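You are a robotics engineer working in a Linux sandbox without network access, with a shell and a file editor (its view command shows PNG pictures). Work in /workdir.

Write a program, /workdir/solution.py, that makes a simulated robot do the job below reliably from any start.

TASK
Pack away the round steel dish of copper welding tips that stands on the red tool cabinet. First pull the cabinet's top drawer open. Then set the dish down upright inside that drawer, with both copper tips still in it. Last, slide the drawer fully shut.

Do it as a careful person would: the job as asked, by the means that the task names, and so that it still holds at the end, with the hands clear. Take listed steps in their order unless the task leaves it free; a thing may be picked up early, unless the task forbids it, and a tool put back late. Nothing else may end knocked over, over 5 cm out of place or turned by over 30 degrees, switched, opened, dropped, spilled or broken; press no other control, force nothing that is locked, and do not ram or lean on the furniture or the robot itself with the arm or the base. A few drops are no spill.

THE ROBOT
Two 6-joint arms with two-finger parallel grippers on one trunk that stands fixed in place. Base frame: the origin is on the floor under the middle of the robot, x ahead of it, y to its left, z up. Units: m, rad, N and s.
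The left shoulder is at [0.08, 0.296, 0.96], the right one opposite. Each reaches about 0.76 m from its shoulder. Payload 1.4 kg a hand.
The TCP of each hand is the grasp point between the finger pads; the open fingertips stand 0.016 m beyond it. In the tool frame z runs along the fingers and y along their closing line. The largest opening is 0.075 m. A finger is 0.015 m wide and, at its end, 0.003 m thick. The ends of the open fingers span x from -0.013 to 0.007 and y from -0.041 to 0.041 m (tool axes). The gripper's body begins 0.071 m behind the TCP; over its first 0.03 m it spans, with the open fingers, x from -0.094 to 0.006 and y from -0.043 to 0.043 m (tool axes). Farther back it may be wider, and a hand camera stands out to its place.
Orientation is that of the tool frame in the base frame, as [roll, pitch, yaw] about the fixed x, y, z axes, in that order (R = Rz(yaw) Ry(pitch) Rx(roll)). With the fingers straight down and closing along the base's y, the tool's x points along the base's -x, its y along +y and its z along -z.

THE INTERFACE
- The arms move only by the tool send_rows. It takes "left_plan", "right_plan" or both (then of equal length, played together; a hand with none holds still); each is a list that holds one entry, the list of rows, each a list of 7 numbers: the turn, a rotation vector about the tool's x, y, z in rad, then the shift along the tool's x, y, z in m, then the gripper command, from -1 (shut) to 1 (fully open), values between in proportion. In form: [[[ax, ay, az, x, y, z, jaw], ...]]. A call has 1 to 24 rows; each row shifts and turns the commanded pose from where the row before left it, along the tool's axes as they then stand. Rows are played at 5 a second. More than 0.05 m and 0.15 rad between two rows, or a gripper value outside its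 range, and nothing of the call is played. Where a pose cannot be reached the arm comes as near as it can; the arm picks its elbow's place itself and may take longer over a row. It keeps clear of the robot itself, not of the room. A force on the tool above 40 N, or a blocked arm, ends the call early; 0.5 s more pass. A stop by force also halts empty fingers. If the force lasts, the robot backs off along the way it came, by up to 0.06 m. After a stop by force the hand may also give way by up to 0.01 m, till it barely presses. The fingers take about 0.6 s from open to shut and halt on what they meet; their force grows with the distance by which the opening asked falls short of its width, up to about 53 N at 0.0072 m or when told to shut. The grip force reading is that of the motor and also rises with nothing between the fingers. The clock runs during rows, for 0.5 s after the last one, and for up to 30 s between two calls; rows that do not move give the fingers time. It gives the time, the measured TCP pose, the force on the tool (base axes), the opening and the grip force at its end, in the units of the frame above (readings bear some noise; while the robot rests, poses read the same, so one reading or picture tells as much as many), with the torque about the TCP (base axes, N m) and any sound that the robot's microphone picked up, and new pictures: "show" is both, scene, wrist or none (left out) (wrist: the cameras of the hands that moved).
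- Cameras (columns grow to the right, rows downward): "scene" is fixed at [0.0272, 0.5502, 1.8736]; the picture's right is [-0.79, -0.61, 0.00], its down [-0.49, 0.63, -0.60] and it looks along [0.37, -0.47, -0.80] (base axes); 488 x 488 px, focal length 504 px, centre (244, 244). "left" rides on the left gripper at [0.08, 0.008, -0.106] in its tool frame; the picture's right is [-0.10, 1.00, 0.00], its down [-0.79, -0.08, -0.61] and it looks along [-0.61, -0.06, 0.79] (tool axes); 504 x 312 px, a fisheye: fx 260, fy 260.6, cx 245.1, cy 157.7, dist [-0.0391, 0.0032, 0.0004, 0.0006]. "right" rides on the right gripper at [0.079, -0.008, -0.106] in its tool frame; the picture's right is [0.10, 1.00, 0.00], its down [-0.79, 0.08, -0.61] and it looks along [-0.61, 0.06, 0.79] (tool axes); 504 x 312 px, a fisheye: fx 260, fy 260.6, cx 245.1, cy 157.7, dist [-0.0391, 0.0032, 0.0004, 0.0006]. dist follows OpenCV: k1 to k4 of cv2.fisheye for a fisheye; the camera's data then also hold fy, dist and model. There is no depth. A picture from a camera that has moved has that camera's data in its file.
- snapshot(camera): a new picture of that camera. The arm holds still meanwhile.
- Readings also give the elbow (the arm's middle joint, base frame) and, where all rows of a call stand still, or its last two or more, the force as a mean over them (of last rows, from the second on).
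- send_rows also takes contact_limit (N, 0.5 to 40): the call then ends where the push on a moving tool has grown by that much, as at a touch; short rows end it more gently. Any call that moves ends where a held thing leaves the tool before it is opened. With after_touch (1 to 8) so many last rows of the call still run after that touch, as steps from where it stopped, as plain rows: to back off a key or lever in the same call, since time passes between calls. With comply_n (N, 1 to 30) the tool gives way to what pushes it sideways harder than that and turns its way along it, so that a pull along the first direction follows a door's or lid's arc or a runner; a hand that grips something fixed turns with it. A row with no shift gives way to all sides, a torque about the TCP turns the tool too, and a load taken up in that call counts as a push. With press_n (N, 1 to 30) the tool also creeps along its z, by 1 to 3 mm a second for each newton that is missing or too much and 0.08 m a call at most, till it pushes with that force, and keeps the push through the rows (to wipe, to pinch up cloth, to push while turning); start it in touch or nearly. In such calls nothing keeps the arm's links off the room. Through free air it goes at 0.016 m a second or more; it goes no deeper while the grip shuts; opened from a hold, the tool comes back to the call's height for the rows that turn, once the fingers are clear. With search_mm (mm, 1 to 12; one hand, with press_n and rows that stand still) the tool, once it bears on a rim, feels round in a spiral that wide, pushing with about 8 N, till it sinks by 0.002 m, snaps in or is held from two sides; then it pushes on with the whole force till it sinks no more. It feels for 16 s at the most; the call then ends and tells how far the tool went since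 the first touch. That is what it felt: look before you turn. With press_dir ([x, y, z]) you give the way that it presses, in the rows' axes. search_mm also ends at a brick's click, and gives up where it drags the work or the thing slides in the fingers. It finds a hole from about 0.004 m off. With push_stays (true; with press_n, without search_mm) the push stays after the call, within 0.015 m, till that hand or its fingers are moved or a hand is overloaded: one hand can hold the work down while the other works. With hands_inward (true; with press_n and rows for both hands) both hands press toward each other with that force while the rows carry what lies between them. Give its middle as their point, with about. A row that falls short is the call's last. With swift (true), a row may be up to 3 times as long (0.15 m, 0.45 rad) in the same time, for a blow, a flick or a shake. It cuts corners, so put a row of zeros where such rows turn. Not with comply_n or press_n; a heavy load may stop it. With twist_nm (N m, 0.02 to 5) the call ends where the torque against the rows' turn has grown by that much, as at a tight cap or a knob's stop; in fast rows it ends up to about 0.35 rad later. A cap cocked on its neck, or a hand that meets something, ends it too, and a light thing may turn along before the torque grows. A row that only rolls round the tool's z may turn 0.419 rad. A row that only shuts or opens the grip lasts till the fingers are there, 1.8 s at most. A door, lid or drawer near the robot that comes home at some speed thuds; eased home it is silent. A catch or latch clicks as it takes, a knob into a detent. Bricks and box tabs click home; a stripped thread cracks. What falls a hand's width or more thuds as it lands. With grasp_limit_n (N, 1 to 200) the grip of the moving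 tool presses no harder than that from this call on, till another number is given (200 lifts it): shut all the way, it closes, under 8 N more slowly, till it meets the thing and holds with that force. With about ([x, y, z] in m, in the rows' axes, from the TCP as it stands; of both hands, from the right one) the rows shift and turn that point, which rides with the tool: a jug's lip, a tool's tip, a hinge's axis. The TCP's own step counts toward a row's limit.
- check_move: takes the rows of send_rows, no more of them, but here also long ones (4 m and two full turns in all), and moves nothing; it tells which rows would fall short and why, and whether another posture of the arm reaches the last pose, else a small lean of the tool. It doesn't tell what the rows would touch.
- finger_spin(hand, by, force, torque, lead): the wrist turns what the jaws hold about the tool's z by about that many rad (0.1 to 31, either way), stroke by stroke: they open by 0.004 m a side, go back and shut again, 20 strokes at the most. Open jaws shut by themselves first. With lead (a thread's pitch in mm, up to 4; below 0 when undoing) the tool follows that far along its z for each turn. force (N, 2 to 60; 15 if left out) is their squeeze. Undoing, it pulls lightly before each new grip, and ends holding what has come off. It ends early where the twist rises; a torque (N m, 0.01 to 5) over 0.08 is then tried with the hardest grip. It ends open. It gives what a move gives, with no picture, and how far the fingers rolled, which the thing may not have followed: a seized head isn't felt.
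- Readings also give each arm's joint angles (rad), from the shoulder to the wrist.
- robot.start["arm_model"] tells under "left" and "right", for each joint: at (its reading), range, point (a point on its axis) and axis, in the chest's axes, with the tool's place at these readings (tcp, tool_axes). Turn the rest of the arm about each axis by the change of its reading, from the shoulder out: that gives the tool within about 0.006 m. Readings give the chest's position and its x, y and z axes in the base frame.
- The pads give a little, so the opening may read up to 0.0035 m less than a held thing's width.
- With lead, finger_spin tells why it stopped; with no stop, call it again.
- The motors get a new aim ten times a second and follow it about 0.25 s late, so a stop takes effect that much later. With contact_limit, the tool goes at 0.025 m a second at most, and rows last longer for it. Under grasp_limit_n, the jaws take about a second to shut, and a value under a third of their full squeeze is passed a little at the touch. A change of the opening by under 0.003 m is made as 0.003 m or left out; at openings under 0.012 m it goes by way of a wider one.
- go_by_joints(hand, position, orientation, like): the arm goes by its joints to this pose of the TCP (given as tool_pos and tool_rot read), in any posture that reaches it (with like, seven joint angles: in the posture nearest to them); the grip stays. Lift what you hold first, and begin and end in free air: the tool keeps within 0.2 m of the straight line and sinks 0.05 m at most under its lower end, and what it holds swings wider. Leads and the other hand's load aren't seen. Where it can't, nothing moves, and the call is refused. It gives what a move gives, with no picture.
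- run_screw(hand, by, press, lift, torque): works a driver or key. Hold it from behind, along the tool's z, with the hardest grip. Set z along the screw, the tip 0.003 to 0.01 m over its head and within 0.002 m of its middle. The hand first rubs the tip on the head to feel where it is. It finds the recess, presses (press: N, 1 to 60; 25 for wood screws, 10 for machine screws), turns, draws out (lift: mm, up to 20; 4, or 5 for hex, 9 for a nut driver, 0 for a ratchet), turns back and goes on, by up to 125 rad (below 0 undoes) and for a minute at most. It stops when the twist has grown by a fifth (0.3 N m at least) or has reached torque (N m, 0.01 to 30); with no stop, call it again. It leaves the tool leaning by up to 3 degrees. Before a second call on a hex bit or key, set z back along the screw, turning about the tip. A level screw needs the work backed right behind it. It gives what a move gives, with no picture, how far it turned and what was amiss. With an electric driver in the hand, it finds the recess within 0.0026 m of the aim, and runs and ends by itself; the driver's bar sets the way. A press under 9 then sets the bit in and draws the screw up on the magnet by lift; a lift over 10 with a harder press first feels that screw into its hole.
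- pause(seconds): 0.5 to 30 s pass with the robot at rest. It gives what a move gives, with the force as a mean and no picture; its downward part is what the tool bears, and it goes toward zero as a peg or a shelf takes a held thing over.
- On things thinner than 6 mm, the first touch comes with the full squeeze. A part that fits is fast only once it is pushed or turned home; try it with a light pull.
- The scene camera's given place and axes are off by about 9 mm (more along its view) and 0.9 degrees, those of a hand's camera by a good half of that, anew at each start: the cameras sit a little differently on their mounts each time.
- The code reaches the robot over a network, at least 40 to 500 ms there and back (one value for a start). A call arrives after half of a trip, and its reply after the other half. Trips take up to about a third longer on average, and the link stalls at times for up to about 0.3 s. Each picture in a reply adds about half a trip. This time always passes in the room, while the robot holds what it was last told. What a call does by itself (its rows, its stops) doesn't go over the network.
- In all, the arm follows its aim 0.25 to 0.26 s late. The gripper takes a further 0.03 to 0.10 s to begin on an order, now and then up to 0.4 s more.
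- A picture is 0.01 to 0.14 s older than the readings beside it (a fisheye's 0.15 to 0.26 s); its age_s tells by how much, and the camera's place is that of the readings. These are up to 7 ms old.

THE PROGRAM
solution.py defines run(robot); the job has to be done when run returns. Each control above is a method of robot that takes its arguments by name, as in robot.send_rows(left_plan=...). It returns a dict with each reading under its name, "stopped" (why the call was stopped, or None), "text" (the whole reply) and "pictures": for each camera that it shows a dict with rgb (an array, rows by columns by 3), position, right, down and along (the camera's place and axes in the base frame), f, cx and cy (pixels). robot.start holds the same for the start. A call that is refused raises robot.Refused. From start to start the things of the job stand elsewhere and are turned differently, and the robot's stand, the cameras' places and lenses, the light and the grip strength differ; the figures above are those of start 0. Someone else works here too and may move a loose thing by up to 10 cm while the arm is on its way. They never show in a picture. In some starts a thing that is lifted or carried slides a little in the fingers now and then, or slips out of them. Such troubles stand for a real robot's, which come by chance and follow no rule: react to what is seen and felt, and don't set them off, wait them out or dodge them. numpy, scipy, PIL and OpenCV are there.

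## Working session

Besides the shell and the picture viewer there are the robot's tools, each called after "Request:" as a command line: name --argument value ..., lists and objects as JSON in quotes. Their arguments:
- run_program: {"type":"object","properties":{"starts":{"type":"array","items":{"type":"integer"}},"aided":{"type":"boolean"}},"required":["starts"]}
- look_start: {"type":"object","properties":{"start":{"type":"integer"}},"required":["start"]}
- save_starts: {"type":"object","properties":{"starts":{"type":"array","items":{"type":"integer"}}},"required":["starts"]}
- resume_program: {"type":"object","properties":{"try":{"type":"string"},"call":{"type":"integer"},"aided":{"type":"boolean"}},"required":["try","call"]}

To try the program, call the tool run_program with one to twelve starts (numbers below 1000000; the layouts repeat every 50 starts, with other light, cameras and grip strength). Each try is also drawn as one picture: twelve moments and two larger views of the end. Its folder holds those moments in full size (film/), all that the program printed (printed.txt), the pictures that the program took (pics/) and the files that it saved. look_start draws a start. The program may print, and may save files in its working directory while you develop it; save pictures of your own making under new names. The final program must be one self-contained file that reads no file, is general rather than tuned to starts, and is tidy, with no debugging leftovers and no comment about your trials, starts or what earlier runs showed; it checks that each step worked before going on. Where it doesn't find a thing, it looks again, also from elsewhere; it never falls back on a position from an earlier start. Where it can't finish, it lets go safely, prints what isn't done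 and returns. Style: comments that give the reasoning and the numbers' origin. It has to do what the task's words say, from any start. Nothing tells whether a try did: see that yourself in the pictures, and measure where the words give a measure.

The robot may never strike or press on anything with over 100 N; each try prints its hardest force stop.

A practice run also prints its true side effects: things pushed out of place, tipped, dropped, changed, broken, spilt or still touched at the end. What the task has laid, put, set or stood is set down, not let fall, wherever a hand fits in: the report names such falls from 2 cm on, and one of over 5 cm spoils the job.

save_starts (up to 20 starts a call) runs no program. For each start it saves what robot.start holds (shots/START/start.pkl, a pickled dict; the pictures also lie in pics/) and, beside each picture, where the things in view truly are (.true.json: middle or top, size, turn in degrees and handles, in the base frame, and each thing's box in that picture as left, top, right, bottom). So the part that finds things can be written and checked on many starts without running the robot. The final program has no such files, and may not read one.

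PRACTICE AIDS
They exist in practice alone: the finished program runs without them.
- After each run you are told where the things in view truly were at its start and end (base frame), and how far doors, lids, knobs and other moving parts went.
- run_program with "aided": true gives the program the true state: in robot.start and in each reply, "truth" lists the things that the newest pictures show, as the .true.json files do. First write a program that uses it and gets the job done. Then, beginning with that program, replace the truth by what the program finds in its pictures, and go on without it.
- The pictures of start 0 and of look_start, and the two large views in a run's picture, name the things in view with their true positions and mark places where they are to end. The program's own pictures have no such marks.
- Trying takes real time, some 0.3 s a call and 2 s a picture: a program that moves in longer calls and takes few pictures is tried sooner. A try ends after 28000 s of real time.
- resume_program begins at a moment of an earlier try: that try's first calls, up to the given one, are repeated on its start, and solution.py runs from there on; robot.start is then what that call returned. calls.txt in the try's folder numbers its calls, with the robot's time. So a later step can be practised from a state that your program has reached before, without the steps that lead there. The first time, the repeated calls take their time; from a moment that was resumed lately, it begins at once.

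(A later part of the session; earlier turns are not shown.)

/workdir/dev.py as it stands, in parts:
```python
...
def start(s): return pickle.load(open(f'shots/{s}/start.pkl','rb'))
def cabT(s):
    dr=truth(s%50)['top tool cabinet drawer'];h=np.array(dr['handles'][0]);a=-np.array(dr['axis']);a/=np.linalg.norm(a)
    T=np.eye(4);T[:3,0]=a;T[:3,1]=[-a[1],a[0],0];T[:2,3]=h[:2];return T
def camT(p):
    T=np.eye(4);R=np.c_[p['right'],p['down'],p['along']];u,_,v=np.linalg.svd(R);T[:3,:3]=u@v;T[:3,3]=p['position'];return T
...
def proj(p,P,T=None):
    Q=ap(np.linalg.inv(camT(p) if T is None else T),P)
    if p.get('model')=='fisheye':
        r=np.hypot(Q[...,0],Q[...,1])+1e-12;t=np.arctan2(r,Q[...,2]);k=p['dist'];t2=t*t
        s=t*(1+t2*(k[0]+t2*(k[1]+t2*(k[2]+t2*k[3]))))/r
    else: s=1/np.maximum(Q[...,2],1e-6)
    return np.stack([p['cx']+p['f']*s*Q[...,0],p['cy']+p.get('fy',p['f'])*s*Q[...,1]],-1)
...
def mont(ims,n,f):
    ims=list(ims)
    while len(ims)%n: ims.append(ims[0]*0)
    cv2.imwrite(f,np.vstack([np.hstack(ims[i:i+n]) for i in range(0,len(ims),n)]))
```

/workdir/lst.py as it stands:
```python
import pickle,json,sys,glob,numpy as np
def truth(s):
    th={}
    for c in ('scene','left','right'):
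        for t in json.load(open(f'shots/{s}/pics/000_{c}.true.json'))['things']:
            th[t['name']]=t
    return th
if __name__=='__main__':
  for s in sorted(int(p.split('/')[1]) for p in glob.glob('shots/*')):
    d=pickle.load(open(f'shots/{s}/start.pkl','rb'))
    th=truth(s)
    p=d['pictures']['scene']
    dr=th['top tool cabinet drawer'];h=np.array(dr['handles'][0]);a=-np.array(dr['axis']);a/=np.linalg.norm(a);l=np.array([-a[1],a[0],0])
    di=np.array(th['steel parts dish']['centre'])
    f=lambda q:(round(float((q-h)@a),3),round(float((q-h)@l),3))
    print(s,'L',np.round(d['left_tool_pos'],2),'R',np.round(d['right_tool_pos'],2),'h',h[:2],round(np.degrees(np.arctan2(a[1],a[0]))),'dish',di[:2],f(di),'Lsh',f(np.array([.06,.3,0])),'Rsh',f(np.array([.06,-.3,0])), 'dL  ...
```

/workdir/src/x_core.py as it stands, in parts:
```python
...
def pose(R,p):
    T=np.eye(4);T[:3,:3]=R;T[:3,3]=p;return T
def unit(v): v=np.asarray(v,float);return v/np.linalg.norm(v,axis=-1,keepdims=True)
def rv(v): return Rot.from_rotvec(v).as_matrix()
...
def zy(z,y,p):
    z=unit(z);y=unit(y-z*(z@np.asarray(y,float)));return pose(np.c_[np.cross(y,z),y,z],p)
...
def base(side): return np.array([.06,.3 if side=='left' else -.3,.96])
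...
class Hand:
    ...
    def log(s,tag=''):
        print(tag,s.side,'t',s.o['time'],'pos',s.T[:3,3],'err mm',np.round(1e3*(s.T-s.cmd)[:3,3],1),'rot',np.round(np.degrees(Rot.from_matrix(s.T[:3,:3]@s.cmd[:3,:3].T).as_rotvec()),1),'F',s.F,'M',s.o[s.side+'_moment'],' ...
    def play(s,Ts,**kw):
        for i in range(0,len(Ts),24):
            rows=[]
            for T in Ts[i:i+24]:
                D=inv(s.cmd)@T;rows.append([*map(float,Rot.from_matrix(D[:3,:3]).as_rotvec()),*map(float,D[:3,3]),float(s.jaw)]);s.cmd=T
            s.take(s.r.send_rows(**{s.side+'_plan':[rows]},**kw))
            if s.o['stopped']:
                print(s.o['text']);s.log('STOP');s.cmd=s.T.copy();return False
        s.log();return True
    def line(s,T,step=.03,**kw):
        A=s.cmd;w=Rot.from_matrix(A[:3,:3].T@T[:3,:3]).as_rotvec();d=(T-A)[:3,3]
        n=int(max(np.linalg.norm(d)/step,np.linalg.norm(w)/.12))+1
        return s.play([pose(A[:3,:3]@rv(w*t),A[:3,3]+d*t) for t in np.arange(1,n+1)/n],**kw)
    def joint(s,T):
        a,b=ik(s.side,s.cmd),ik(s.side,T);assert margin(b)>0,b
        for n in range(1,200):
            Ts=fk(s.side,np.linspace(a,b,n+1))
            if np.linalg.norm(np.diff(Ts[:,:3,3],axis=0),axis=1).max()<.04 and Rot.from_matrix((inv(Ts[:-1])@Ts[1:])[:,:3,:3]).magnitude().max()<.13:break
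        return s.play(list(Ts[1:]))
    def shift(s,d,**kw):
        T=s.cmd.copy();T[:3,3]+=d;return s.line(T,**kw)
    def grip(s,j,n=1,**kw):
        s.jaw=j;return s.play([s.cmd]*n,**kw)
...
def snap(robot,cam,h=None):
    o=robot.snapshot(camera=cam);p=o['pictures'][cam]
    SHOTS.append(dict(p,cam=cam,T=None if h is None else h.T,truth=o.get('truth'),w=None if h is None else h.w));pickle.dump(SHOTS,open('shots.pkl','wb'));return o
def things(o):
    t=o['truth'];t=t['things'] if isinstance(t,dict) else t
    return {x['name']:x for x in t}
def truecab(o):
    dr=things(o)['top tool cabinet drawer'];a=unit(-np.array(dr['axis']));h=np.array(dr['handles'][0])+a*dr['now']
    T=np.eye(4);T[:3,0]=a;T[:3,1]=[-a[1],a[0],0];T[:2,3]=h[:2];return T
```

View /workdir/pics/z.png

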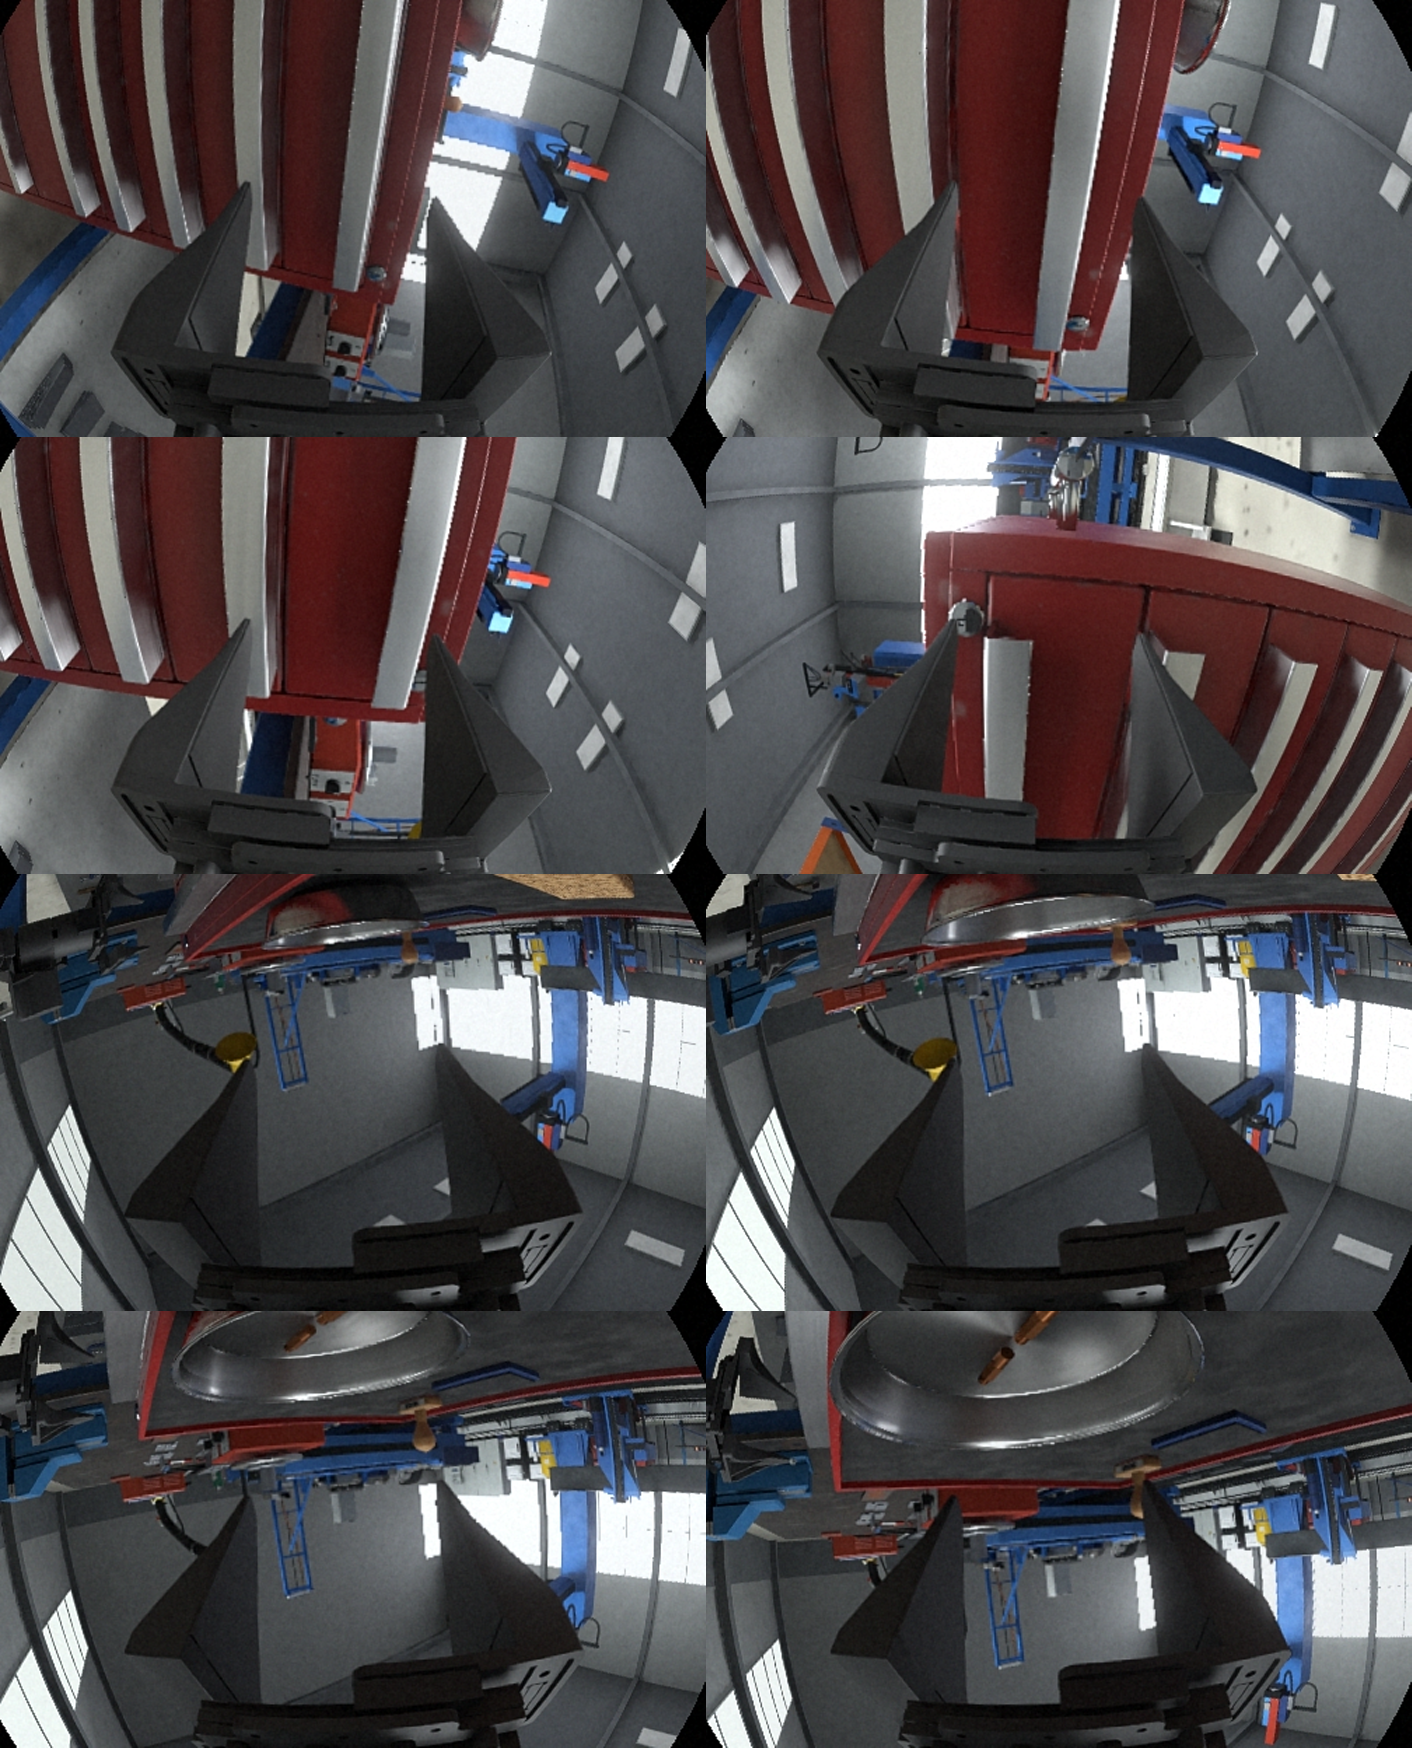

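```bash
cd /workdir; cat > geo.py <<'E'
from dev import *
from scipy.spatial.transform import Rotation as Rot
from scipy.optimize import least_squares
from scipy.ndimage import map_coordinates
inv=np.linalg.inv
G0=dict(u0=.034,u1=.494,w=.338,zt=.968,t=.008,hu=-.002,hz=.915,hb=.895,hl=.27,df=.036,bw=.335,dz=.0935)
def boxes(g,op=0):
    B=[([g['df'],-g['bw'],.2],[g['u1']-.002,g['bw'],.955],1),([g['u0']+.004,-g['w']+.004,.955],[g['u1']-.004,g['w']-.004,.96],0),
       ([g['u0'],-g['w'],.95],[g['u0']+g['t'],g['w'],g['zt']],1),([g['u1']-g['t'],-g['w'],.95],[g['u1'],g['w'],g['zt']],1),
       ([g['u0'],-g['w'],.95],[g['u1'],-g['w']+g['t'],g['zt']],1),([g['u0'],g['w']-g['t'],.95],[g['u1'],g['w'],g['zt']],1)]
    for k in range(3):
        d=k*g['dz'];o=op*(k==0)
        B+=[([g['hu']-o,-g['hl'],g['hz']-.003-d],[g['df']-o,g['hl'],g['hz']-d],0 if k==0 else 2),([g['hu']-o-1e-5,-g['hl'],g['hb']-d],[g['hu']+.003-o,g['hl'],g['hz']-d],0)]
    return np.array([b[:2] for b in B]),np.array([b[2] for b in B])
def cast(B,o,d):
    with np.errstate(all='ignore'):
        t=(B[None]-o)/d[:,None,None,:]
    a=t.min(2).max(2);b=t.max(2).min(2);a=np.where((a<=b)&(a>0),a,np.inf)
    return a.min(1),a.argmin(1)
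def red(c):
    c=c.astype(float);return (c[...,0]-c[...,1]-np.abs(c[...,1]-c[...,2]))/(c.sum(-1)+30)
def samples(B,step):
    I=[];W=[];A=[]
    for i,b in enumerate(B):
        for ax in range(3):
            n=int(round((b[1,ax]-b[0,ax])/step))
            if b[1,ax]-b[0,ax]<.015: continue
            n=max(n,3)
            for c in ((0,0),(0,1),(1,0),(1,1)):
                for t in (np.arange(n)+.5)/n:
                    w=list(c);w.insert(ax,t);I.append(i);W.append(w);A.append(np.eye(3)[ax])
    return np.array(I),np.array(W),np.array(A)
def pts(B,I,W): return B[I,0]*(1-W)+B[I,1]*W
def gmask(p):
    m=np.ones(p['rgb'].shape[:2],np.uint8)
    if p.get('model')=='fisheye':
        cv2.fillPoly(m,[np.array([[0,312],[70,250],[165,118],[192,118],[195,235],[290,235],[300,112],[328,112],[425,240],[504,312]])],0)
    m[:4]=m[-4:]=0;m[:,:4]=m[:,-4:]=0
    return m
def match(p,T,g,K,op=0):
    B,cl=boxes(g,op);I,W,A=samples(B,.012);P=pts(B,I,W);o=T[:3,3];d=P-o;L=np.linalg.norm(d,axis=1);d/=L[:,None]
    px=proj(p,P,T);m=gmask(p);h,w=m.shape
    ok=(d@T[:3,2]>.3)&(px[:,0]>0)&(px[:,0]<w-1)&(px[:,1]>0)&(px[:,1]<h-1)
    ok[ok]=m[px[ok,1].astype(int),px[ok,0].astype(int)]>0
    ok&=cast(B,o,d)[0]>L-.001
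    I,W,A,P,d,L,px=[x[ok] for x in (I,W,A,P,d,L,px)]
    n=np.cross(d,A);n/=np.linalg.norm(n,axis=1)[:,None]
    c=[]
    for s in (1,-1):
        t,j=cast(B,o,d+s*n*.0003);k=np.where(np.isfinite(t),cl[j],0)
        k=np.where(np.isfinite(t)&(j==6)&(o[2]<g['hz']+.08),2,k);c.append(k)
    ok=(c[0]+c[1]==1);n=n*(c[0]-c[1])[:,None]
    I,W,A,P,n,L,px=[x[ok] for x in (I,W,A,P,n,L,px)]
    tg=proj(p,P+A*.001,T)-px;N=np.c_[-tg[:,1],tg[:,0]];N/=np.linalg.norm(N,axis=1)[:,None]
    N*=np.sign(((proj(p,P+n*.001,T)-px)*N).sum(1))[:,None]
    s=np.arange(-K-2,K+2.01,.5);q=(px[:,None]+s[None,:,None]*N[:,None]-OFF).astype(np.float32)
    c=cv2.remap(p['rgb'].astype(np.float32),q[...,0],q[...,1],cv2.INTER_LINEAR,borderMode=cv2.BORDER_REPLICATE)
    r=np.clip(red(c),0,.25);st=r[:,8:]-r[:,:-8];gr=np.linalg.norm(c[:,5:-3]-c[:,3:-5],axis=2)
    sc=np.clip(st-.05,0,.08)*gr*(r[:,:-8]<.1)
    j=sc.argmax(1);k=np.arange(len(j));ok=(sc[k,j]>.2)&(j>0)&(j<sc.shape[1]-1);j=np.clip(j,1,sc.shape[1]-2)
    a,b,c_=gr[k,j-1],gr[k,j],gr[k,j+1];sub=np.clip(.5*(a-c_)/np.minimum(a-2*b+c_,-1e-6),-1,1)
    e=px+N*(s[4:-4][j]+.5*sub)[:,None]
    return I[ok],W[ok],N[ok],e[ok]
OFF=0.5
def mv(T,x,c):
    D=np.eye(4);D[:3,:3]=Rot.from_rotvec(x[:3]).as_matrix();D[:3,3]=c-D[:3,:3]@c+x[3:];return D@T
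def fit(p,T0,g,c,sig,Ks,x=None,op=0):
    x=np.zeros(6) if x is None else x
    for K in Ks:
        M=I,W,N,e=match(p,mv(T0,x,c),g,K,op);P=pts(boxes(g,op)[0],I,W)
        r=least_squares(lambda x:np.r_[((proj(p,P,mv(T0,x,c))-e)*N).sum(1),x/sig*.7],x,loss='cauchy',f_scale=max(K/5,.7),x_scale=sig);x=r.x
    return x,M,np.median(abs(r.fun[:-6]))
def draw(p,T,g,M,z=2,op=0):
    im=cv2.resize(p['rgb'][:,:,::-1],None,fx=z,fy=z,interpolation=cv2.INTER_CUBIC)
    for q in proj(p,pts(boxes(g,op)[0],*M[:2]),T): cv2.circle(im,tuple((q*z).astype(int).tolist()),1,(0,255,0),-1)
    return im
def bundle(V,g,names,it=3):
    for _ in range(it):
        for v in V: v['x'],v['M'],v['r']=fit(v['p'],v['T'],g,v['c'],v['sig'],[4,3],v['x'],v.get('op',0))
        H=np.eye(len(names))/.02**2;b=np.zeros(len(names))
        for v in V:
            I,W,N,e=v['M']
            def f(y):
                gg=dict(g);gg.update({n:g[n]+d for n,d in zip(names,y[6:])})
                return ((proj(v['p'],pts(boxes(gg,v.get('op',0))[0],I,W),mv(v['T'],v['x']+y[:6],v['c']))-e)*N).sum(1)
            n=6+len(names);r=f(np.zeros(n));J=np.array([(f(np.eye(n)[i]*1e-5)-r)/1e-5 for i in range(n)]).T
            w=1/(1+(r/1.)**2);A=J.T@(J*w[:,None]);c=J.T@(r*w);A[:6,:6]+=np.diag(1/v['sig']**2);c[:6]+=v['x']/v['sig']**2
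            S=A[6:,:6]@inv(A[:6,:6]);H+=A[6:,6:]-S@A[:6,6:];b+=c[6:]-S@c[:6]
        d=-np.linalg.solve(H,b);g.update({n:g[n]+x for n,x in zip(names,d)})
        print({k:round(float(x),4) for k,x in g.items()},round(np.mean([v['r'] for v in V]),3))
if __name__=='__main__':
    np.set_printoptions(precision=1,suppress=True,linewidth=200)
    V=[];g=dict(G0)
    for s in range(50):
        p=start(s)['pictures']['scene'];T=inv(cabT(s))@camT(p);V.append(dict(p=p,T=T,c=T[:3,3],sig=np.r_[[.01]*3,[.007]*3],n=s))
    for p in pickle.load(open('runs/005_start5/shots.pkl','rb')):
        if p['cam']=='right': V.append(dict(p=p,T=inv(cabT(5))@camT(p),c=(inv(cabT(5))@p['T'])[:3,3],sig=np.r_[[.05]*3,[.01]*3],n=p['cam']))
    for v in V: v['x'],v['M'],v['r']=fit(v['p'],v['T'],g,v['c'],v['sig'],[20,14,8,4])
    bundle(V,g,[k for k in g if k not in('hu','dz')],7)
    for v in V[-8:]: print(v['n'],np.degrees(v['x'][:3]),v['x'][3:]*1e3,len(v['M'][0]),round(v['r'],2))
    X=np.array([v['x'] for v in V[:50]]);print(np.degrees(X[:,:3]).mean(0),np.degrees(X[:,:3]).std(0),X[:,3:].mean(0)*1e3,X[:,3:].std(0)*1e3)
    mont([draw(v['p'],mv(v['T'],v['x'],v['c']),g,v['M'],1) for v in V[-4:]],2,'pics/z.png')
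    pickle.dump({v['n']:mv(v['T'],v['x'],v['c']) for v in V[:50]},open('scenefit.pkl','wb'))
E
time python3 geo.py
```

```text
{'u0': 0.0334, 'u1': 0.4899, 'w': 0.3377, 'zt': 0.9692, 't': 0.0077, 'hu': -0.002, 'hz': 0.922, 'hb': 0.9009, 'hl': 0.2738, 'df': 0.0346, 'bw': 0.3366, 'dz': 0.0935} 0.298
{'u0': 0.0329, 'u1': 0.4885, 'w': 0.3377, 'zt': 0.9716, 't': 0.0077, 'hu': -0.002, 'hz': 0.9277, 'hb': 0.9056, 'hl': 0.2768, 'df': 0.0334, 'bw': 0.3375, 'dz': 0.0935} 0.242
{'u0': 0.0327, 'u1': 0.4886, 'w': 0.3378, 'zt': 0.9712, 't': 0.0076, 'hu': -0.002, 'hz': 0.9283, 'hb': 0.9057, 'hl': 0.2804, 'df': 0.033, 'bw': 0.3379, 'dz': 0.0935} 0.224
{'u0': 0.0329, 'u1': 0.4891, 'w': 0.3383, 'zt': 0.9688, 't': 0.0076, 'hu': -0.002, 'hz': 0.9267, 'hb': 0.9038, 'hl': 0.2832, 'df': 0.0329, 'bw': 0.3384, 'dz': 0.0935} 0.211
{'u0': 0.0329, 'u1': 0.4895, 'w': 0.3386, 'zt': 0.9677, 't': 0.0077, 'hu': -0.002, 'hz': 0.9257, 'hb': 0.9026, 'hl': 0.2871, 'df': 0.0328, 'bw': 0.3389, 'dz': 0.0935} 0.208
{'u0': 0.0331, 'u1': 0.4902, 'w': 0.3389, 'zt': 0.9663, 't': 0.0077, 'hu': -0.002, 'hz': 0.9245, 'hb': 0.9015, 'hl': 0.2897, 'df': 0.033, 'bw': 0.3392, 'dz': 0.0935} 0.211
{'u0': 0.0331, 'u1': 0.4902, 'w': 0.339, 'zt': 0.9654, 't': 0.0077, 'hu': -0.002, 'hz': 0.9237, 'hb': 0.9005, 'hl': 0.2903, 'df': 0.0329, 'bw': 0.3392, 'dz': 0.0935} 0.21
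46 [-0.1 -0.3 -1. ] [ 1.3 -2.8 -0.8] 74 0.24
47 [-7.3  4.8 -0.8] [  91.3  -66.6 -206. ] 131 0.28
48 [ 0.8  0.1 -0.4] [2.1 1.  1.1] 62 0.15
49 [-0.3 -0.2  0.3] [ 1.1 -1.4 -1.9] 47 0.05
right [1.5 1.7 1.6] [-8.5 -0.3 -7.4] 124 0.22
right [0.9 2.2 1.8] [ -7.2  -0.2 -11. ] 103 0.19
right [1.4 2.  1.7] [-8.   0.6 -9.7] 96 0.19
right [1.4 1.9 2.3] [ -2.2 -14.8 -12.5] 67 0.3
[-0.1  0.1 -0.1] [1.1 1.1 0.5] [ 3.1  0.3 -4.3] [15.8 16.1 33.2]
real	0m17.456s
user	0m17.448s
sys	0m0.144s
```

View /workdir/pics/z.png

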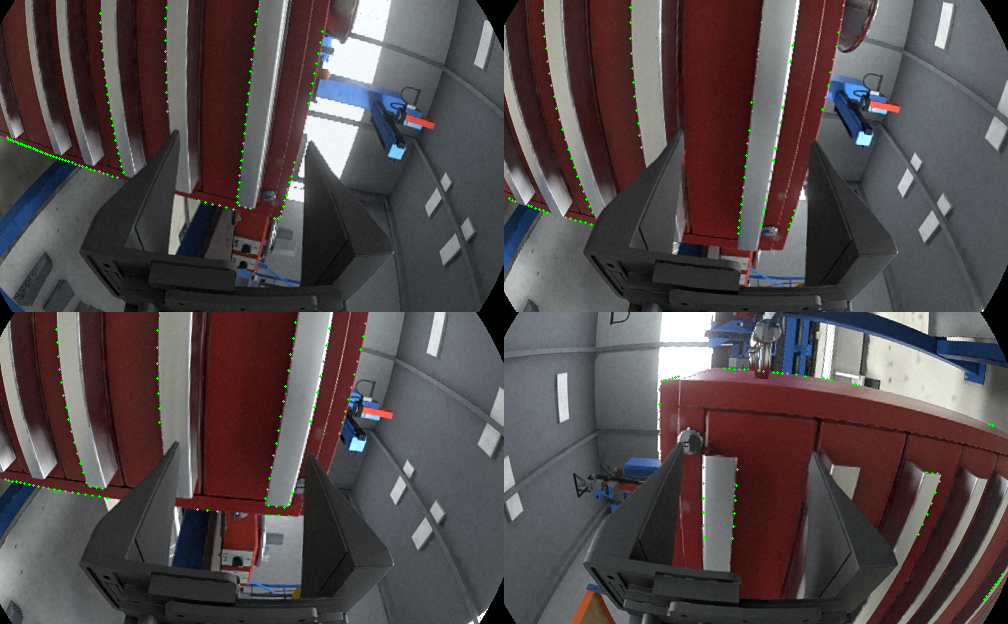

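```bash
cd /workdir; sed -i "s/,'q',s.o\[s.side+'_joint angles'\]//; s/print(s.o\['text'\]);s.log('STOP')/s.log('STOP')/; s/s.o.get('sound','')/{k:v for k,v in s.o.items() if not k.startswith(('left','right','chest','stopped','text','time','pictures','truth'))}/" src/x_core.py; cat > src/e2.py <<'E'
def run(robot):
    np.set_printoptions(precision=4,suppress=True,linewidth=200)
    C=truecab(robot.start);R=Hand(robot,'right');L=Hand(robot,'left');u=C[:3,0]
    L.shift([-.02,-.05,.16])
    R.joint(C@zy([1,0,-.2],[0,0,1],[-.06,-.1,.93]))
    R.line(C@zy([1,0,-.2],[0,0,1],[.012,-.1,.917]),step=.01)
    snap(robot,'right',R)
    R.grip(-1);R.grip(-1,2)
    snap(robot,'right',R)
    for i in range(4):
        R.shift(-u*.005,step=.005);print(things(snap(robot,'scene',R))['top tool cabinet drawer']['now'])
    for i in range(4):
        R.shift(-u*.055,step=.01)
    print(things(snap(robot,'scene',R)));snap(robot,'right',R)
    d=C[:3,3]-u*.08;e=unit((d-base('left'))*[1,1,0]);n=np.cross([0,0,1],e)
    for back,z,t,roll in ((.05,1.02,.2,0),(.05,1.03,.5,1.8),(.05,1.03,.5,-1.8)):
        L.joint(zy(e*np.sin(t)-[0,0,np.cos(t)],n,[*(d-back*e)[:2],z])@pose(rv([0,0,roll]),0));L.grip(1,1)
        snap(robot,'left',L);snap(robot,'scene',L)
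E
cat src/x_core.py src/e2.py > solution.py
cat > show.py <<'E'
import sys
from dev import *
r=sorted(glob.glob('runs/'+sys.argv[1]+'*'))[-1]
fs=sorted(glob.glob(r+'/pics/*.png'))
if len(sys.argv)==2: print(r,[f.split('/')[-1][:-4] for f in fs]);sys.exit()
n=int(sys.argv[2]);z=float(sys.argv[3]);ims=[]
for a in sys.argv[4:]:
    for f in ([fs[int(a)]] if a[0]=='-' else [f for f in fs if a in f.split('/')[-1]]):
        im=cv2.imread(f);cv2.putText(im,f.split('/')[-1][:-4],(3,14),0,.5,(0,255,255),1);ims.append(im)
h=max(i.shape[0] for i in ims);w=max(i.shape[1] for i in ims)
mont([cv2.resize(cv2.copyMakeBorder(i,0,h-i.shape[0],0,w-i.shape[1],0),None,fx=z,fy=z,interpolation=cv2.INTER_CUBIC if z>1 else cv2.INTER_AREA) for i in ims],n,'pics/z.png')
E
```

```text
(no output)
```

Request:
run_program --starts '[5]' --aided true

```text
start 5: the program crashed; ended at 23 s after 21 calls; force stops 0; side effects: cabinet drawer6 is still touched; picture: runs/006_start5/film.png
truly, at the start (base frame, m): top tool cabinet drawer middle [0.673, 0.277, 0.872], slid to 0.0 (shut 0.0, open 0.375); steel parts dish middle [0.636, 0.241, 0.981], turned -45.0 degrees; sanding block middle [0.516, 0.403, 0.975], turned 45.0 degrees; new contact tip middle [0.622, 0.255, 0.977], turned -45.0 degrees; new contact tip middle [0.65, 0.227, 0.977], turned -45.0 degrees; vice handle middle [0.698, -0.532, 0.928], turned to 0.0 degrees (shut 0.0, open 8640.0); second tool cabinet drawer middle [0.673, 0.277, 0.779], slid to 0.0 (shut 0.0, open 0.375); third tool cabinet drawer middle [0.673, 0.277, 0.685], slid to 0.0 (shut 0.0, open 0.375); vice jaw middle [0.821, -0.409, 0.912], slid to 0.0 (shut 0.0, open 0.096)
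truly, at the end (base frame, m): top tool cabinet drawer middle [0.507, 0.111, 0.872], slid to 0.2345 (shut 0.0, open 0.375); steel parts dish middle [0.636, 0.241, 0.981], turned -45.0 degrees; top tool cabinet drawer inside top [0.57, 0.174, 0.852], turned -45.0 degrees; sanding block middle [0.516, 0.403, 0.975], turned 45.0 degrees; new contact tip middle [0.622, 0.255, 0.977], turned -45.0 degrees; new contact tip middle [0.65, 0.227, 0.977], turned -45.0 degrees; second tool cabinet drawer middle [0.673, 0.277, 0.779], slid to 0.0 (shut 0.0, open 0.375)
truly, parts that move: top tool cabinet drawer slides from 0 (shut) to 375 (open) mm: 0 at the start, 0 to 234.5 on the way, 234.5 at the end; vice handle turns from 0 (shut) to 8640 (open) degrees: 0 at the start, 0 to 0 on the way, 0 at the end; second tool cabinet drawer slides from 0 (shut) to 375 (open) mm: 0 at the start, 0 to 0 on the way, 0 at the end; third tool cabinet drawer slides from 0 (shut) to 375 (open) mm: 0 at the start, 0 to 0 on the way, 0 at the end; vice jaw slides from 0 (shut) to 96 (open) mm: 0 at the start, 0 to 0 on the way, 0 at the end; fourth tool cabinet drawer slides from 0 (shut) to 375 (open) mm: 0 at the start, 0 to 0 on the way, 0 at the end
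9272] err mm [ 7.3  2.  10.2] rot [ 2.  -3.3 -0.9] F [11.5  6.5  0.6] M [1.11, -0.73, 0.32] w 0.0272 50.8 None {}
0.0124
 right t 17.1 pos [0.5893 0.0459 0.9258] err mm [6.1 0.2 8.8] rot [ 1.8 -3.3 -0.9] F [5.3 3.3 0.8] M [1.26, -0.91, 0.06] w 0.0272 50.6 None {}
 right t 18.9 pos [0.5521 0.0077 0.9247] err mm [7.8 0.8 7.7] rot [ 1.6 -3.1 -0.9] F [ 6.4  3.4 -1.7] M [1.59, -1.16, 0.03] w 0.0272 51.1 None {}
 right t 20.7 pos [ 0.5131 -0.0317  0.9232] err mm [7.7 0.3 6.2] rot [ 1.1 -2.8 -0.8] F [ 6.9  3.2 -2.5] M [1.47, -1.07, 0.18] w 0.0274 52.0 None {}
 right t 22.6 pos [ 0.4738 -0.0719  0.922 ] err mm [ 7.3 -1.   5. ] rot [ 0.7 -2.6 -0.9] F [ 6.2  2.5 -2.5] M [1.5, -1.11, -0.01] w 0.0276 50.9 None {}
{'top tool cabinet drawer': {'name': 'top tool cabinet drawer', 'centre': [0.507, 0.111, 0.872], 'handles': [[0.391, -0.005, 0.912]], 'moves': 'slides', 'axis': [-0.71, -0.71, 0.0], 'now': 0.2345, 'shut_open': [0.0, 0.375]}, 'steel parts dish': {'name': 'steel parts dish', 'centre': [0.636, 0.241, 0.981], 'size': [0.15, 0.146, 0.042], 'yaw': -45.0, 'tilt': 0, 'foot_top_z': [0.96, 1.002]}, 'top tool cabinet drawer inside': {'name': 'top tool cabinet drawer inside', 'top': [0.57, 0.174, 0.852], 'size': [0.6, 0.402], 'yaw': -45.0}, 'sanding block': {'name': 'sanding block', 'centre': [0.516, 0.403, 0.975], 'size': [0.11, 0.062, 0.03], 'yaw': 45.0, 'tilt': 0, 'foot_top_z': [0.96, 0.99]}, 'new contact tip': {'name': 'new contact tip', 'centre': [0.65, 0.227, 0.977], 'size': [0.028, 0.008, 0.007], 'yaw': -45.0, 'tilt': 0, 'foot_top_z': [0.974, 0.981]}, 'second tool cabinet drawer': {'name': 'second tool cabinet drawer', 'centre': [0.673, 0.277, 0.779], 'handles': [[0.557, 0.161, 0.819]], 'moves': 'slides', 'axis': [-0.71, -0.71, 0.0], 'now': 0.0, 'shut_open': [0.0, 0.375]}}
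Traceback (most recent call last):
  File "solution.py", line 94, in run
    L.joint(zy(e*np.sin(t)-[0,0,np.cos(t)],n,[*(d-back*e)[:2],z])@pose(rv([0,0,roll]),0));L.grip(1,1)
    ~~~~~~~^^^^^^^^^^^^^^^^^^^^^^^^^^^^^^^^^^^^^^^^^^^^^^^^^^^^^^^^^^^^^^^^^^^^^^^^^^^^^^
  File "solution.py", line 59, in joint
    a,b=ik(s.side,s.cmd),ik(s.side,T);assert margin(b)>0,b
                                             ^^^^^^^^^^^
AssertionError: [-0.4179  0.7594  0.587   1.5951 -0.      0.    ]
```

```bash
cd /workdir; cat runs/006*/printed.txt | cut -c1-200; python3 show.py 006 3 1 -8 -7 -6 -5 -4 -3 -2 -1 -13
```

```text
 left t 1.8 pos [0.2778 0.2021 1.0295] err mm [  1.7   7.2 -19.4] rot [ 0.1  0.5 -0.1] F [-0.4  0.7 -2.2] M [0.0, -0.01, -0.03] w 0.075 0.1 None {}
 right t 5.2 pos [0.5901 0.0454 0.9348] err mm [ 4.8 -2.5  4.8] rot [-0.2 -0.4 -0.2] F [-3.4 -1.5  2.9] M [-0.09, 0.07, -0.07] w 0.075 0.0 None {}
 right t 7.5 pos [0.6366 0.0978 0.9245] err mm [ 0.4 -1.   7.5] rot [-0.2 -1.   0.2] F [-8.1 -3.9  1.3] M [0.02, -0.1, 0.06] w 0.075 0.2 None {}
 right t 8.9 pos [0.6375 0.0985 0.9267] err mm [ 1.3 -0.3  9.7] rot [ 0.3 -1.3  0.1] F [-1.7 -2.6  0.3] M [0.81, -0.58, 0.02] w 0.0283 51.1 None {}
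 right t 10.0 pos [0.6376 0.0985 0.9267] err mm [ 1.4 -0.3  9.7] rot [ 0.3 -1.3  0.1] F [-1.4 -1.3  0.4] M [0.43, -0.33, 0.09] w 0.0283 50.7 None {}
 right t 11.2 pos [0.637  0.0969 0.9272] err mm [ 4.3  1.7 10.2] rot [ 1.1 -2.2 -0.1] F [8.2 5.1 0.2] M [0.57, -0.44, 0.24] w 0.0279 50.8 None {}
0.0006
 right t 12.5 pos [0.6362 0.0943 0.9275] err mm [ 7.1  2.6 10.5] rot [ 1.7 -3.1 -0.6] F [13.9  7.2  0.4] M [0.78, -0.55, 0.53] w 0.0274 51.5 None {}
0.0023
 right t 13.8 pos [0.6325 0.0897 0.9272] err mm [ 6.9  1.5 10.2] rot [ 2.  -3.3 -0.9] F [12.2  6.6 -1.1] M [0.88, -0.59, 0.39] w 0.0272 51.0 None {}
0.0078
 right t 15.0 pos [0.6294 0.0866 0.9272] err mm [ 7.3  2.  10.2] rot [ 2.  -3.3 -0.9] F [11.5  6.5  0.6] M [1.11, -0.73, 0.32] w 0.0272 50.8 None {}
0.0124
 right t 17.1 pos [0.5893 0.0459 0.9258] err mm [6.1 0.2 8.8] rot [ 1.8 -3.3 -0.9] F [5.3 3.3 0.8] M [1.26, -0.91, 0.06] w 0.0272 50.6 None {}
 right t 18.9 pos [0.5521 0.0077 0.9247] err mm [7.8 0.8 7.7] rot [ 1.6 -3.1 -0.9] F [ 6.4  3.4 -1.7] M [1.59, -1.16, 0.03] w 0.0272 51.1 None {}
 right t 20.7 pos [ 0.5131 -0.0317  0.9232] err mm [7.7 0.3 6.2] rot [ 1.1 -2.8 -0.8] F [ 6.9  3.2 -2.5] M [1.47, -1.07, 0.18] w 0.0274 52.0 None {}
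 right t 22.6 pos [ 0.4738 -0.0719  0.922 ] err mm [ 7.3 -1.   5. ] rot [ 0.7 -2.6 -0.9] F [ 6.2  2.5 -2.5] M [1.5, -1.11, -0.01] w 0.0276 50.9 None {}
{'top tool cabinet drawer': {'name': 'top tool cabinet drawer', 'centre': [0.507, 0.111, 0.872], 'handles': [[0.391, -0.005, 0.912]], 'moves': 'slides', 'axis': [-0.71, -0.71, 0.0], 'now': 0.2345, 'sh
Traceback (most recent call last):
  File "solution.py", line 94, in run
    L.joint(zy(e*np.sin(t)-[0,0,np.cos(t)],n,[*(d-back*e)[:2],z])@pose(rv([0,0,roll]),0));L.grip(1,1)
    ~~~~~~~^^^^^^^^^^^^^^^^^^^^^^^^^^^^^^^^^^^^^^^^^^^^^^^^^^^^^^^^^^^^^^^^^^^^^^^^^^^^^^
  File "solution.py", line 59, in joint
    a,b=ik(s.side,s.cmd),ik(s.side,T);assert margin(b)>0,b
                                             ^^^^^^^^^^^
AssertionError: [-0.4179  0.7594  0.587   1.5951 -0.      0.    ]Traceback (most recent call last):
  File "/workdir/show.py", line 8, in <module>
    for f in ([fs[int(a)]] if a[0]=='-' else [f for f in fs if a in f.split('/')[-1]]):
               ~~^^^^^^^^
IndexError: list index out of range
```

View /workdir/pics/z.png

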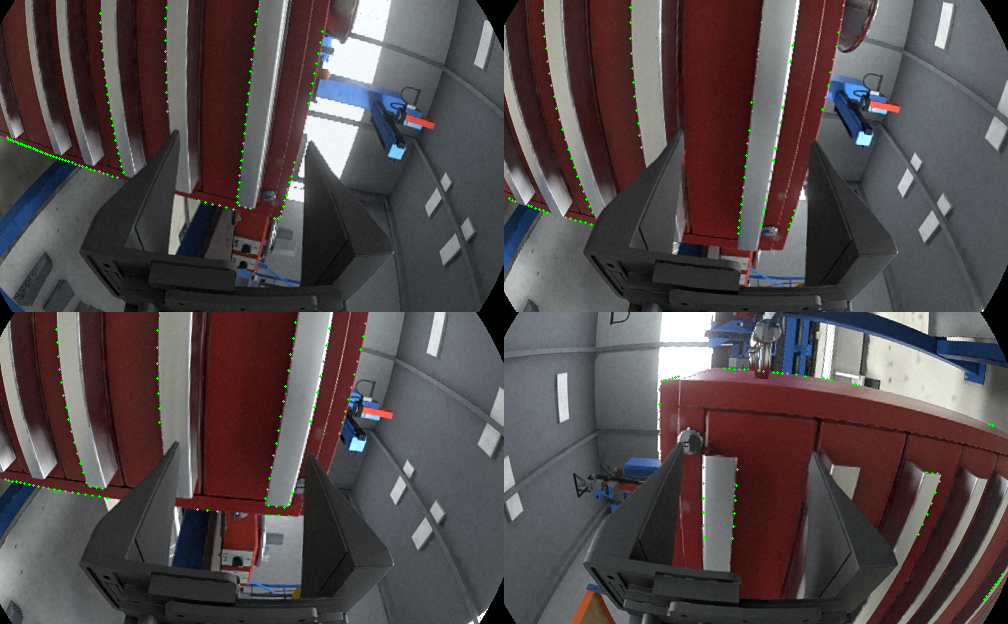

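```bash
cd /workdir; python3 show.py 006 3 1 -7 -2 -1
```

```text
(no output)
```

View /workdir/pics/z.png

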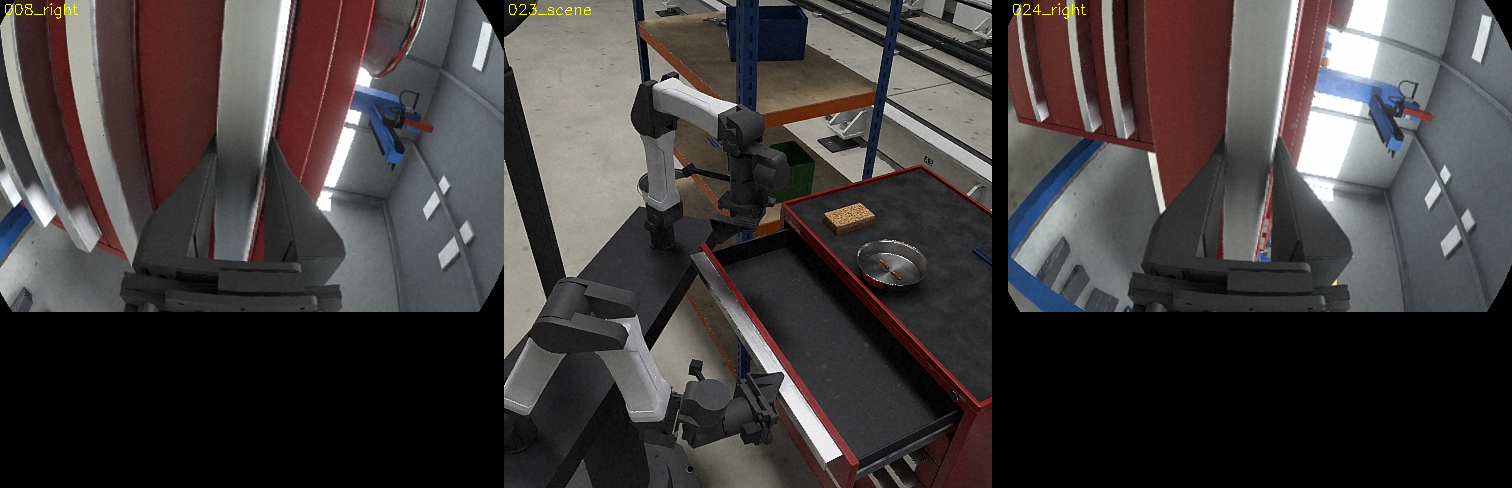

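```bash
cd /workdir; cat > t1.py <<'E'
from dev import *
from scipy.optimize import least_squares
F=pickle.load(open('scenefit.pkl','rb'))
def tri(obs,cab=False):
    P={s:start(s)['pictures']['scene'] for s in obs}
    r=least_squares(lambda X:np.concatenate([proj(P[s],X,F[s] if cab else cabT(s)@F[s])-q for s,q in obs.items()]),[0.1,.3,.9]);return r.x.round(3),abs(r.fun).max().round(1)
print('front top',tri({7:(352,210),4:(274,112),18:(355,177),14:(222,152),3:(289,218),15:(241,212)}))
print('front bot',tri({7:(351,232),4:(272,128),18:(353,196),3:(287,237),15:(241,233)}))
print('back top',tri({7:(331,164),18:(325,134),15:(211,186),3:(259,190),14:(190,124)}))
print('post foot',tri({8:(166,424),9:(178,420),17:(176,346),4:(294,290),14:(269,347),11:(263,335),13:(125,401)},True))
print('post at shelf',tri({8:(124,106),9:(140,107),17:(125,57),5:(243,126),14:(292,92),11:(267,98)},True))
def box(im,p,T,lo,hi,col):
    for ax in range(3):
        for c in ((0,0),(0,1),(1,0),(1,1)):
            a=list(c);a.insert(ax,0);b=list(c);b.insert(ax,1)
            q=proj(p,np.array([np.where(a,hi,lo),np.where(b,hi,lo)]),T)*1.5
            cv2.line(im,*[tuple(x.astype(int).tolist()) for x in q],col,1,cv2.LINE_AA)
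ims=[]
for s in (34,39):
    p=start(s)['pictures']['scene'];im=cv2.resize((255*(p['rgb'][:,:,::-1]/255.)**.65).astype(np.uint8),None,fx=1.5,fy=1.5,interpolation=cv2.INTER_CUBIC)
    box(im,p,cabT(s)@F[s],[-.08,-.4,.85],[.14,.4,.893],(0,255,0));box(im,p,F[s],[.033-.22,-.315,.835],[.033,.315,.925],(255,255,0));ims.append(im)
mont(ims,2,'pics/z.png')
E
python3 t1.py
```

```text
front top (array([0.16 , 0.431, 0.851]), np.float64(3.3))
front bot (array([0.145, 0.444, 0.774]), np.float64(3.7))
back top (array([0.056, 0.416, 0.906]), np.float64(6.2))
post foot (array([ 0.007,  0.501, -0.033]), np.float64(8.5))
post at shelf (array([0.027, 0.526, 1.096]), np.float64(11.6))
```

View /workdir/pics/z.png

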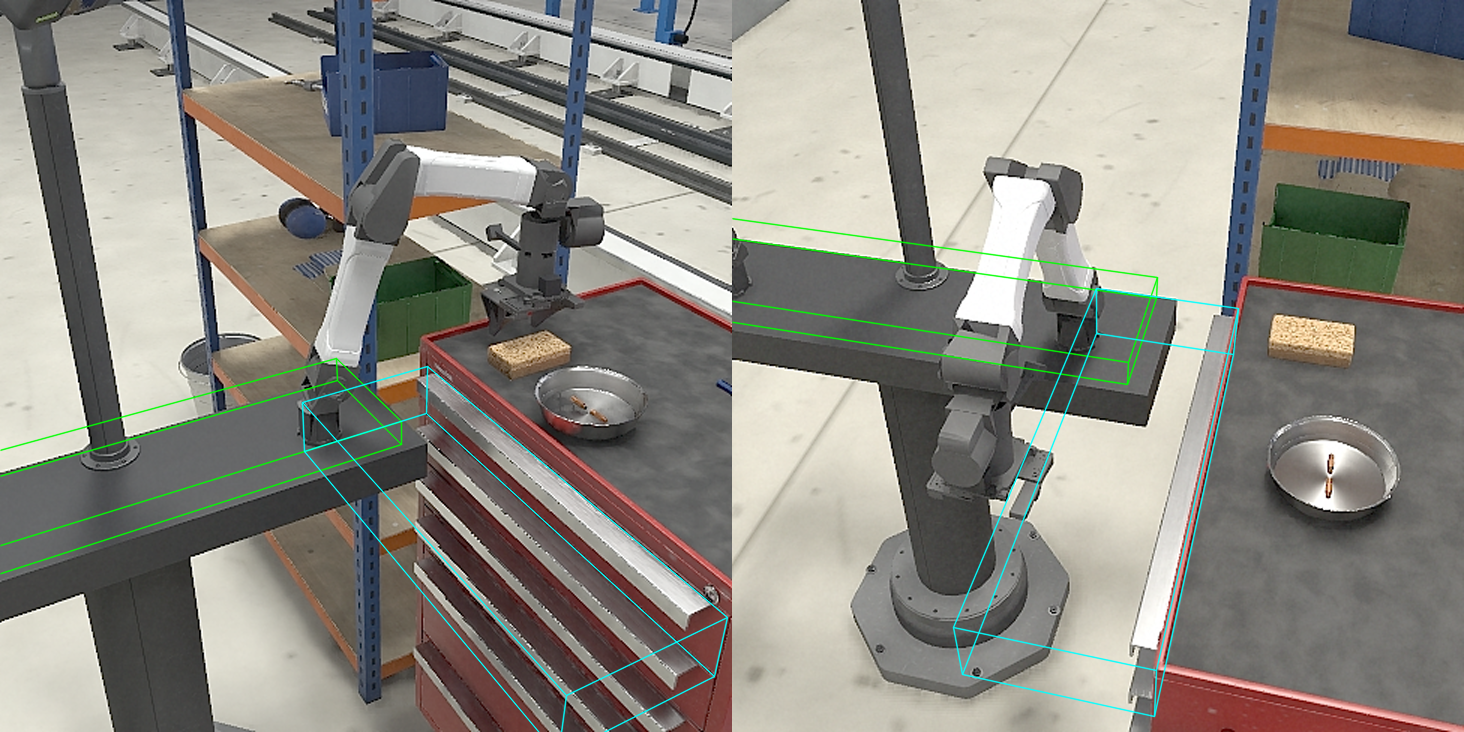

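```bash
cd /workdir; cat > src/e3.py <<'E'
def run(robot):
    np.set_printoptions(precision=3,suppress=True,linewidth=200)
    C=truecab(robot.start);R=Hand(robot,'right');L=Hand(robot,'left');u=C[:3,0]
    z=[np.cos(.55),-np.sin(.55),0]
    L.shift([0,-.08,.1])
    L.joint(C@zy(z,[0,0,1],[-.08,-.24,.94]))
    L.line(C@zy(z,[0,0,1],[-.05,-.24,.92]),step=.01);snap(robot,'left',L)
    L.line(C@zy(z,[0,0,1],[.010,-.24,.92]),step=.01,contact_limit=15)
    L.grip(-1);snap(robot,'left',L)
    for i in range(8):
        ok=L.shift(-u*.03,step=.005,contact_limit=25);print(things(snap(robot,'scene',L))['top tool cabinet drawer']['now'])
        if not ok or L.F@u>22: break
    L.grip(1)
E
cat src/x_core.py src/e3.py > solution.py
```

```text
(no output)
```

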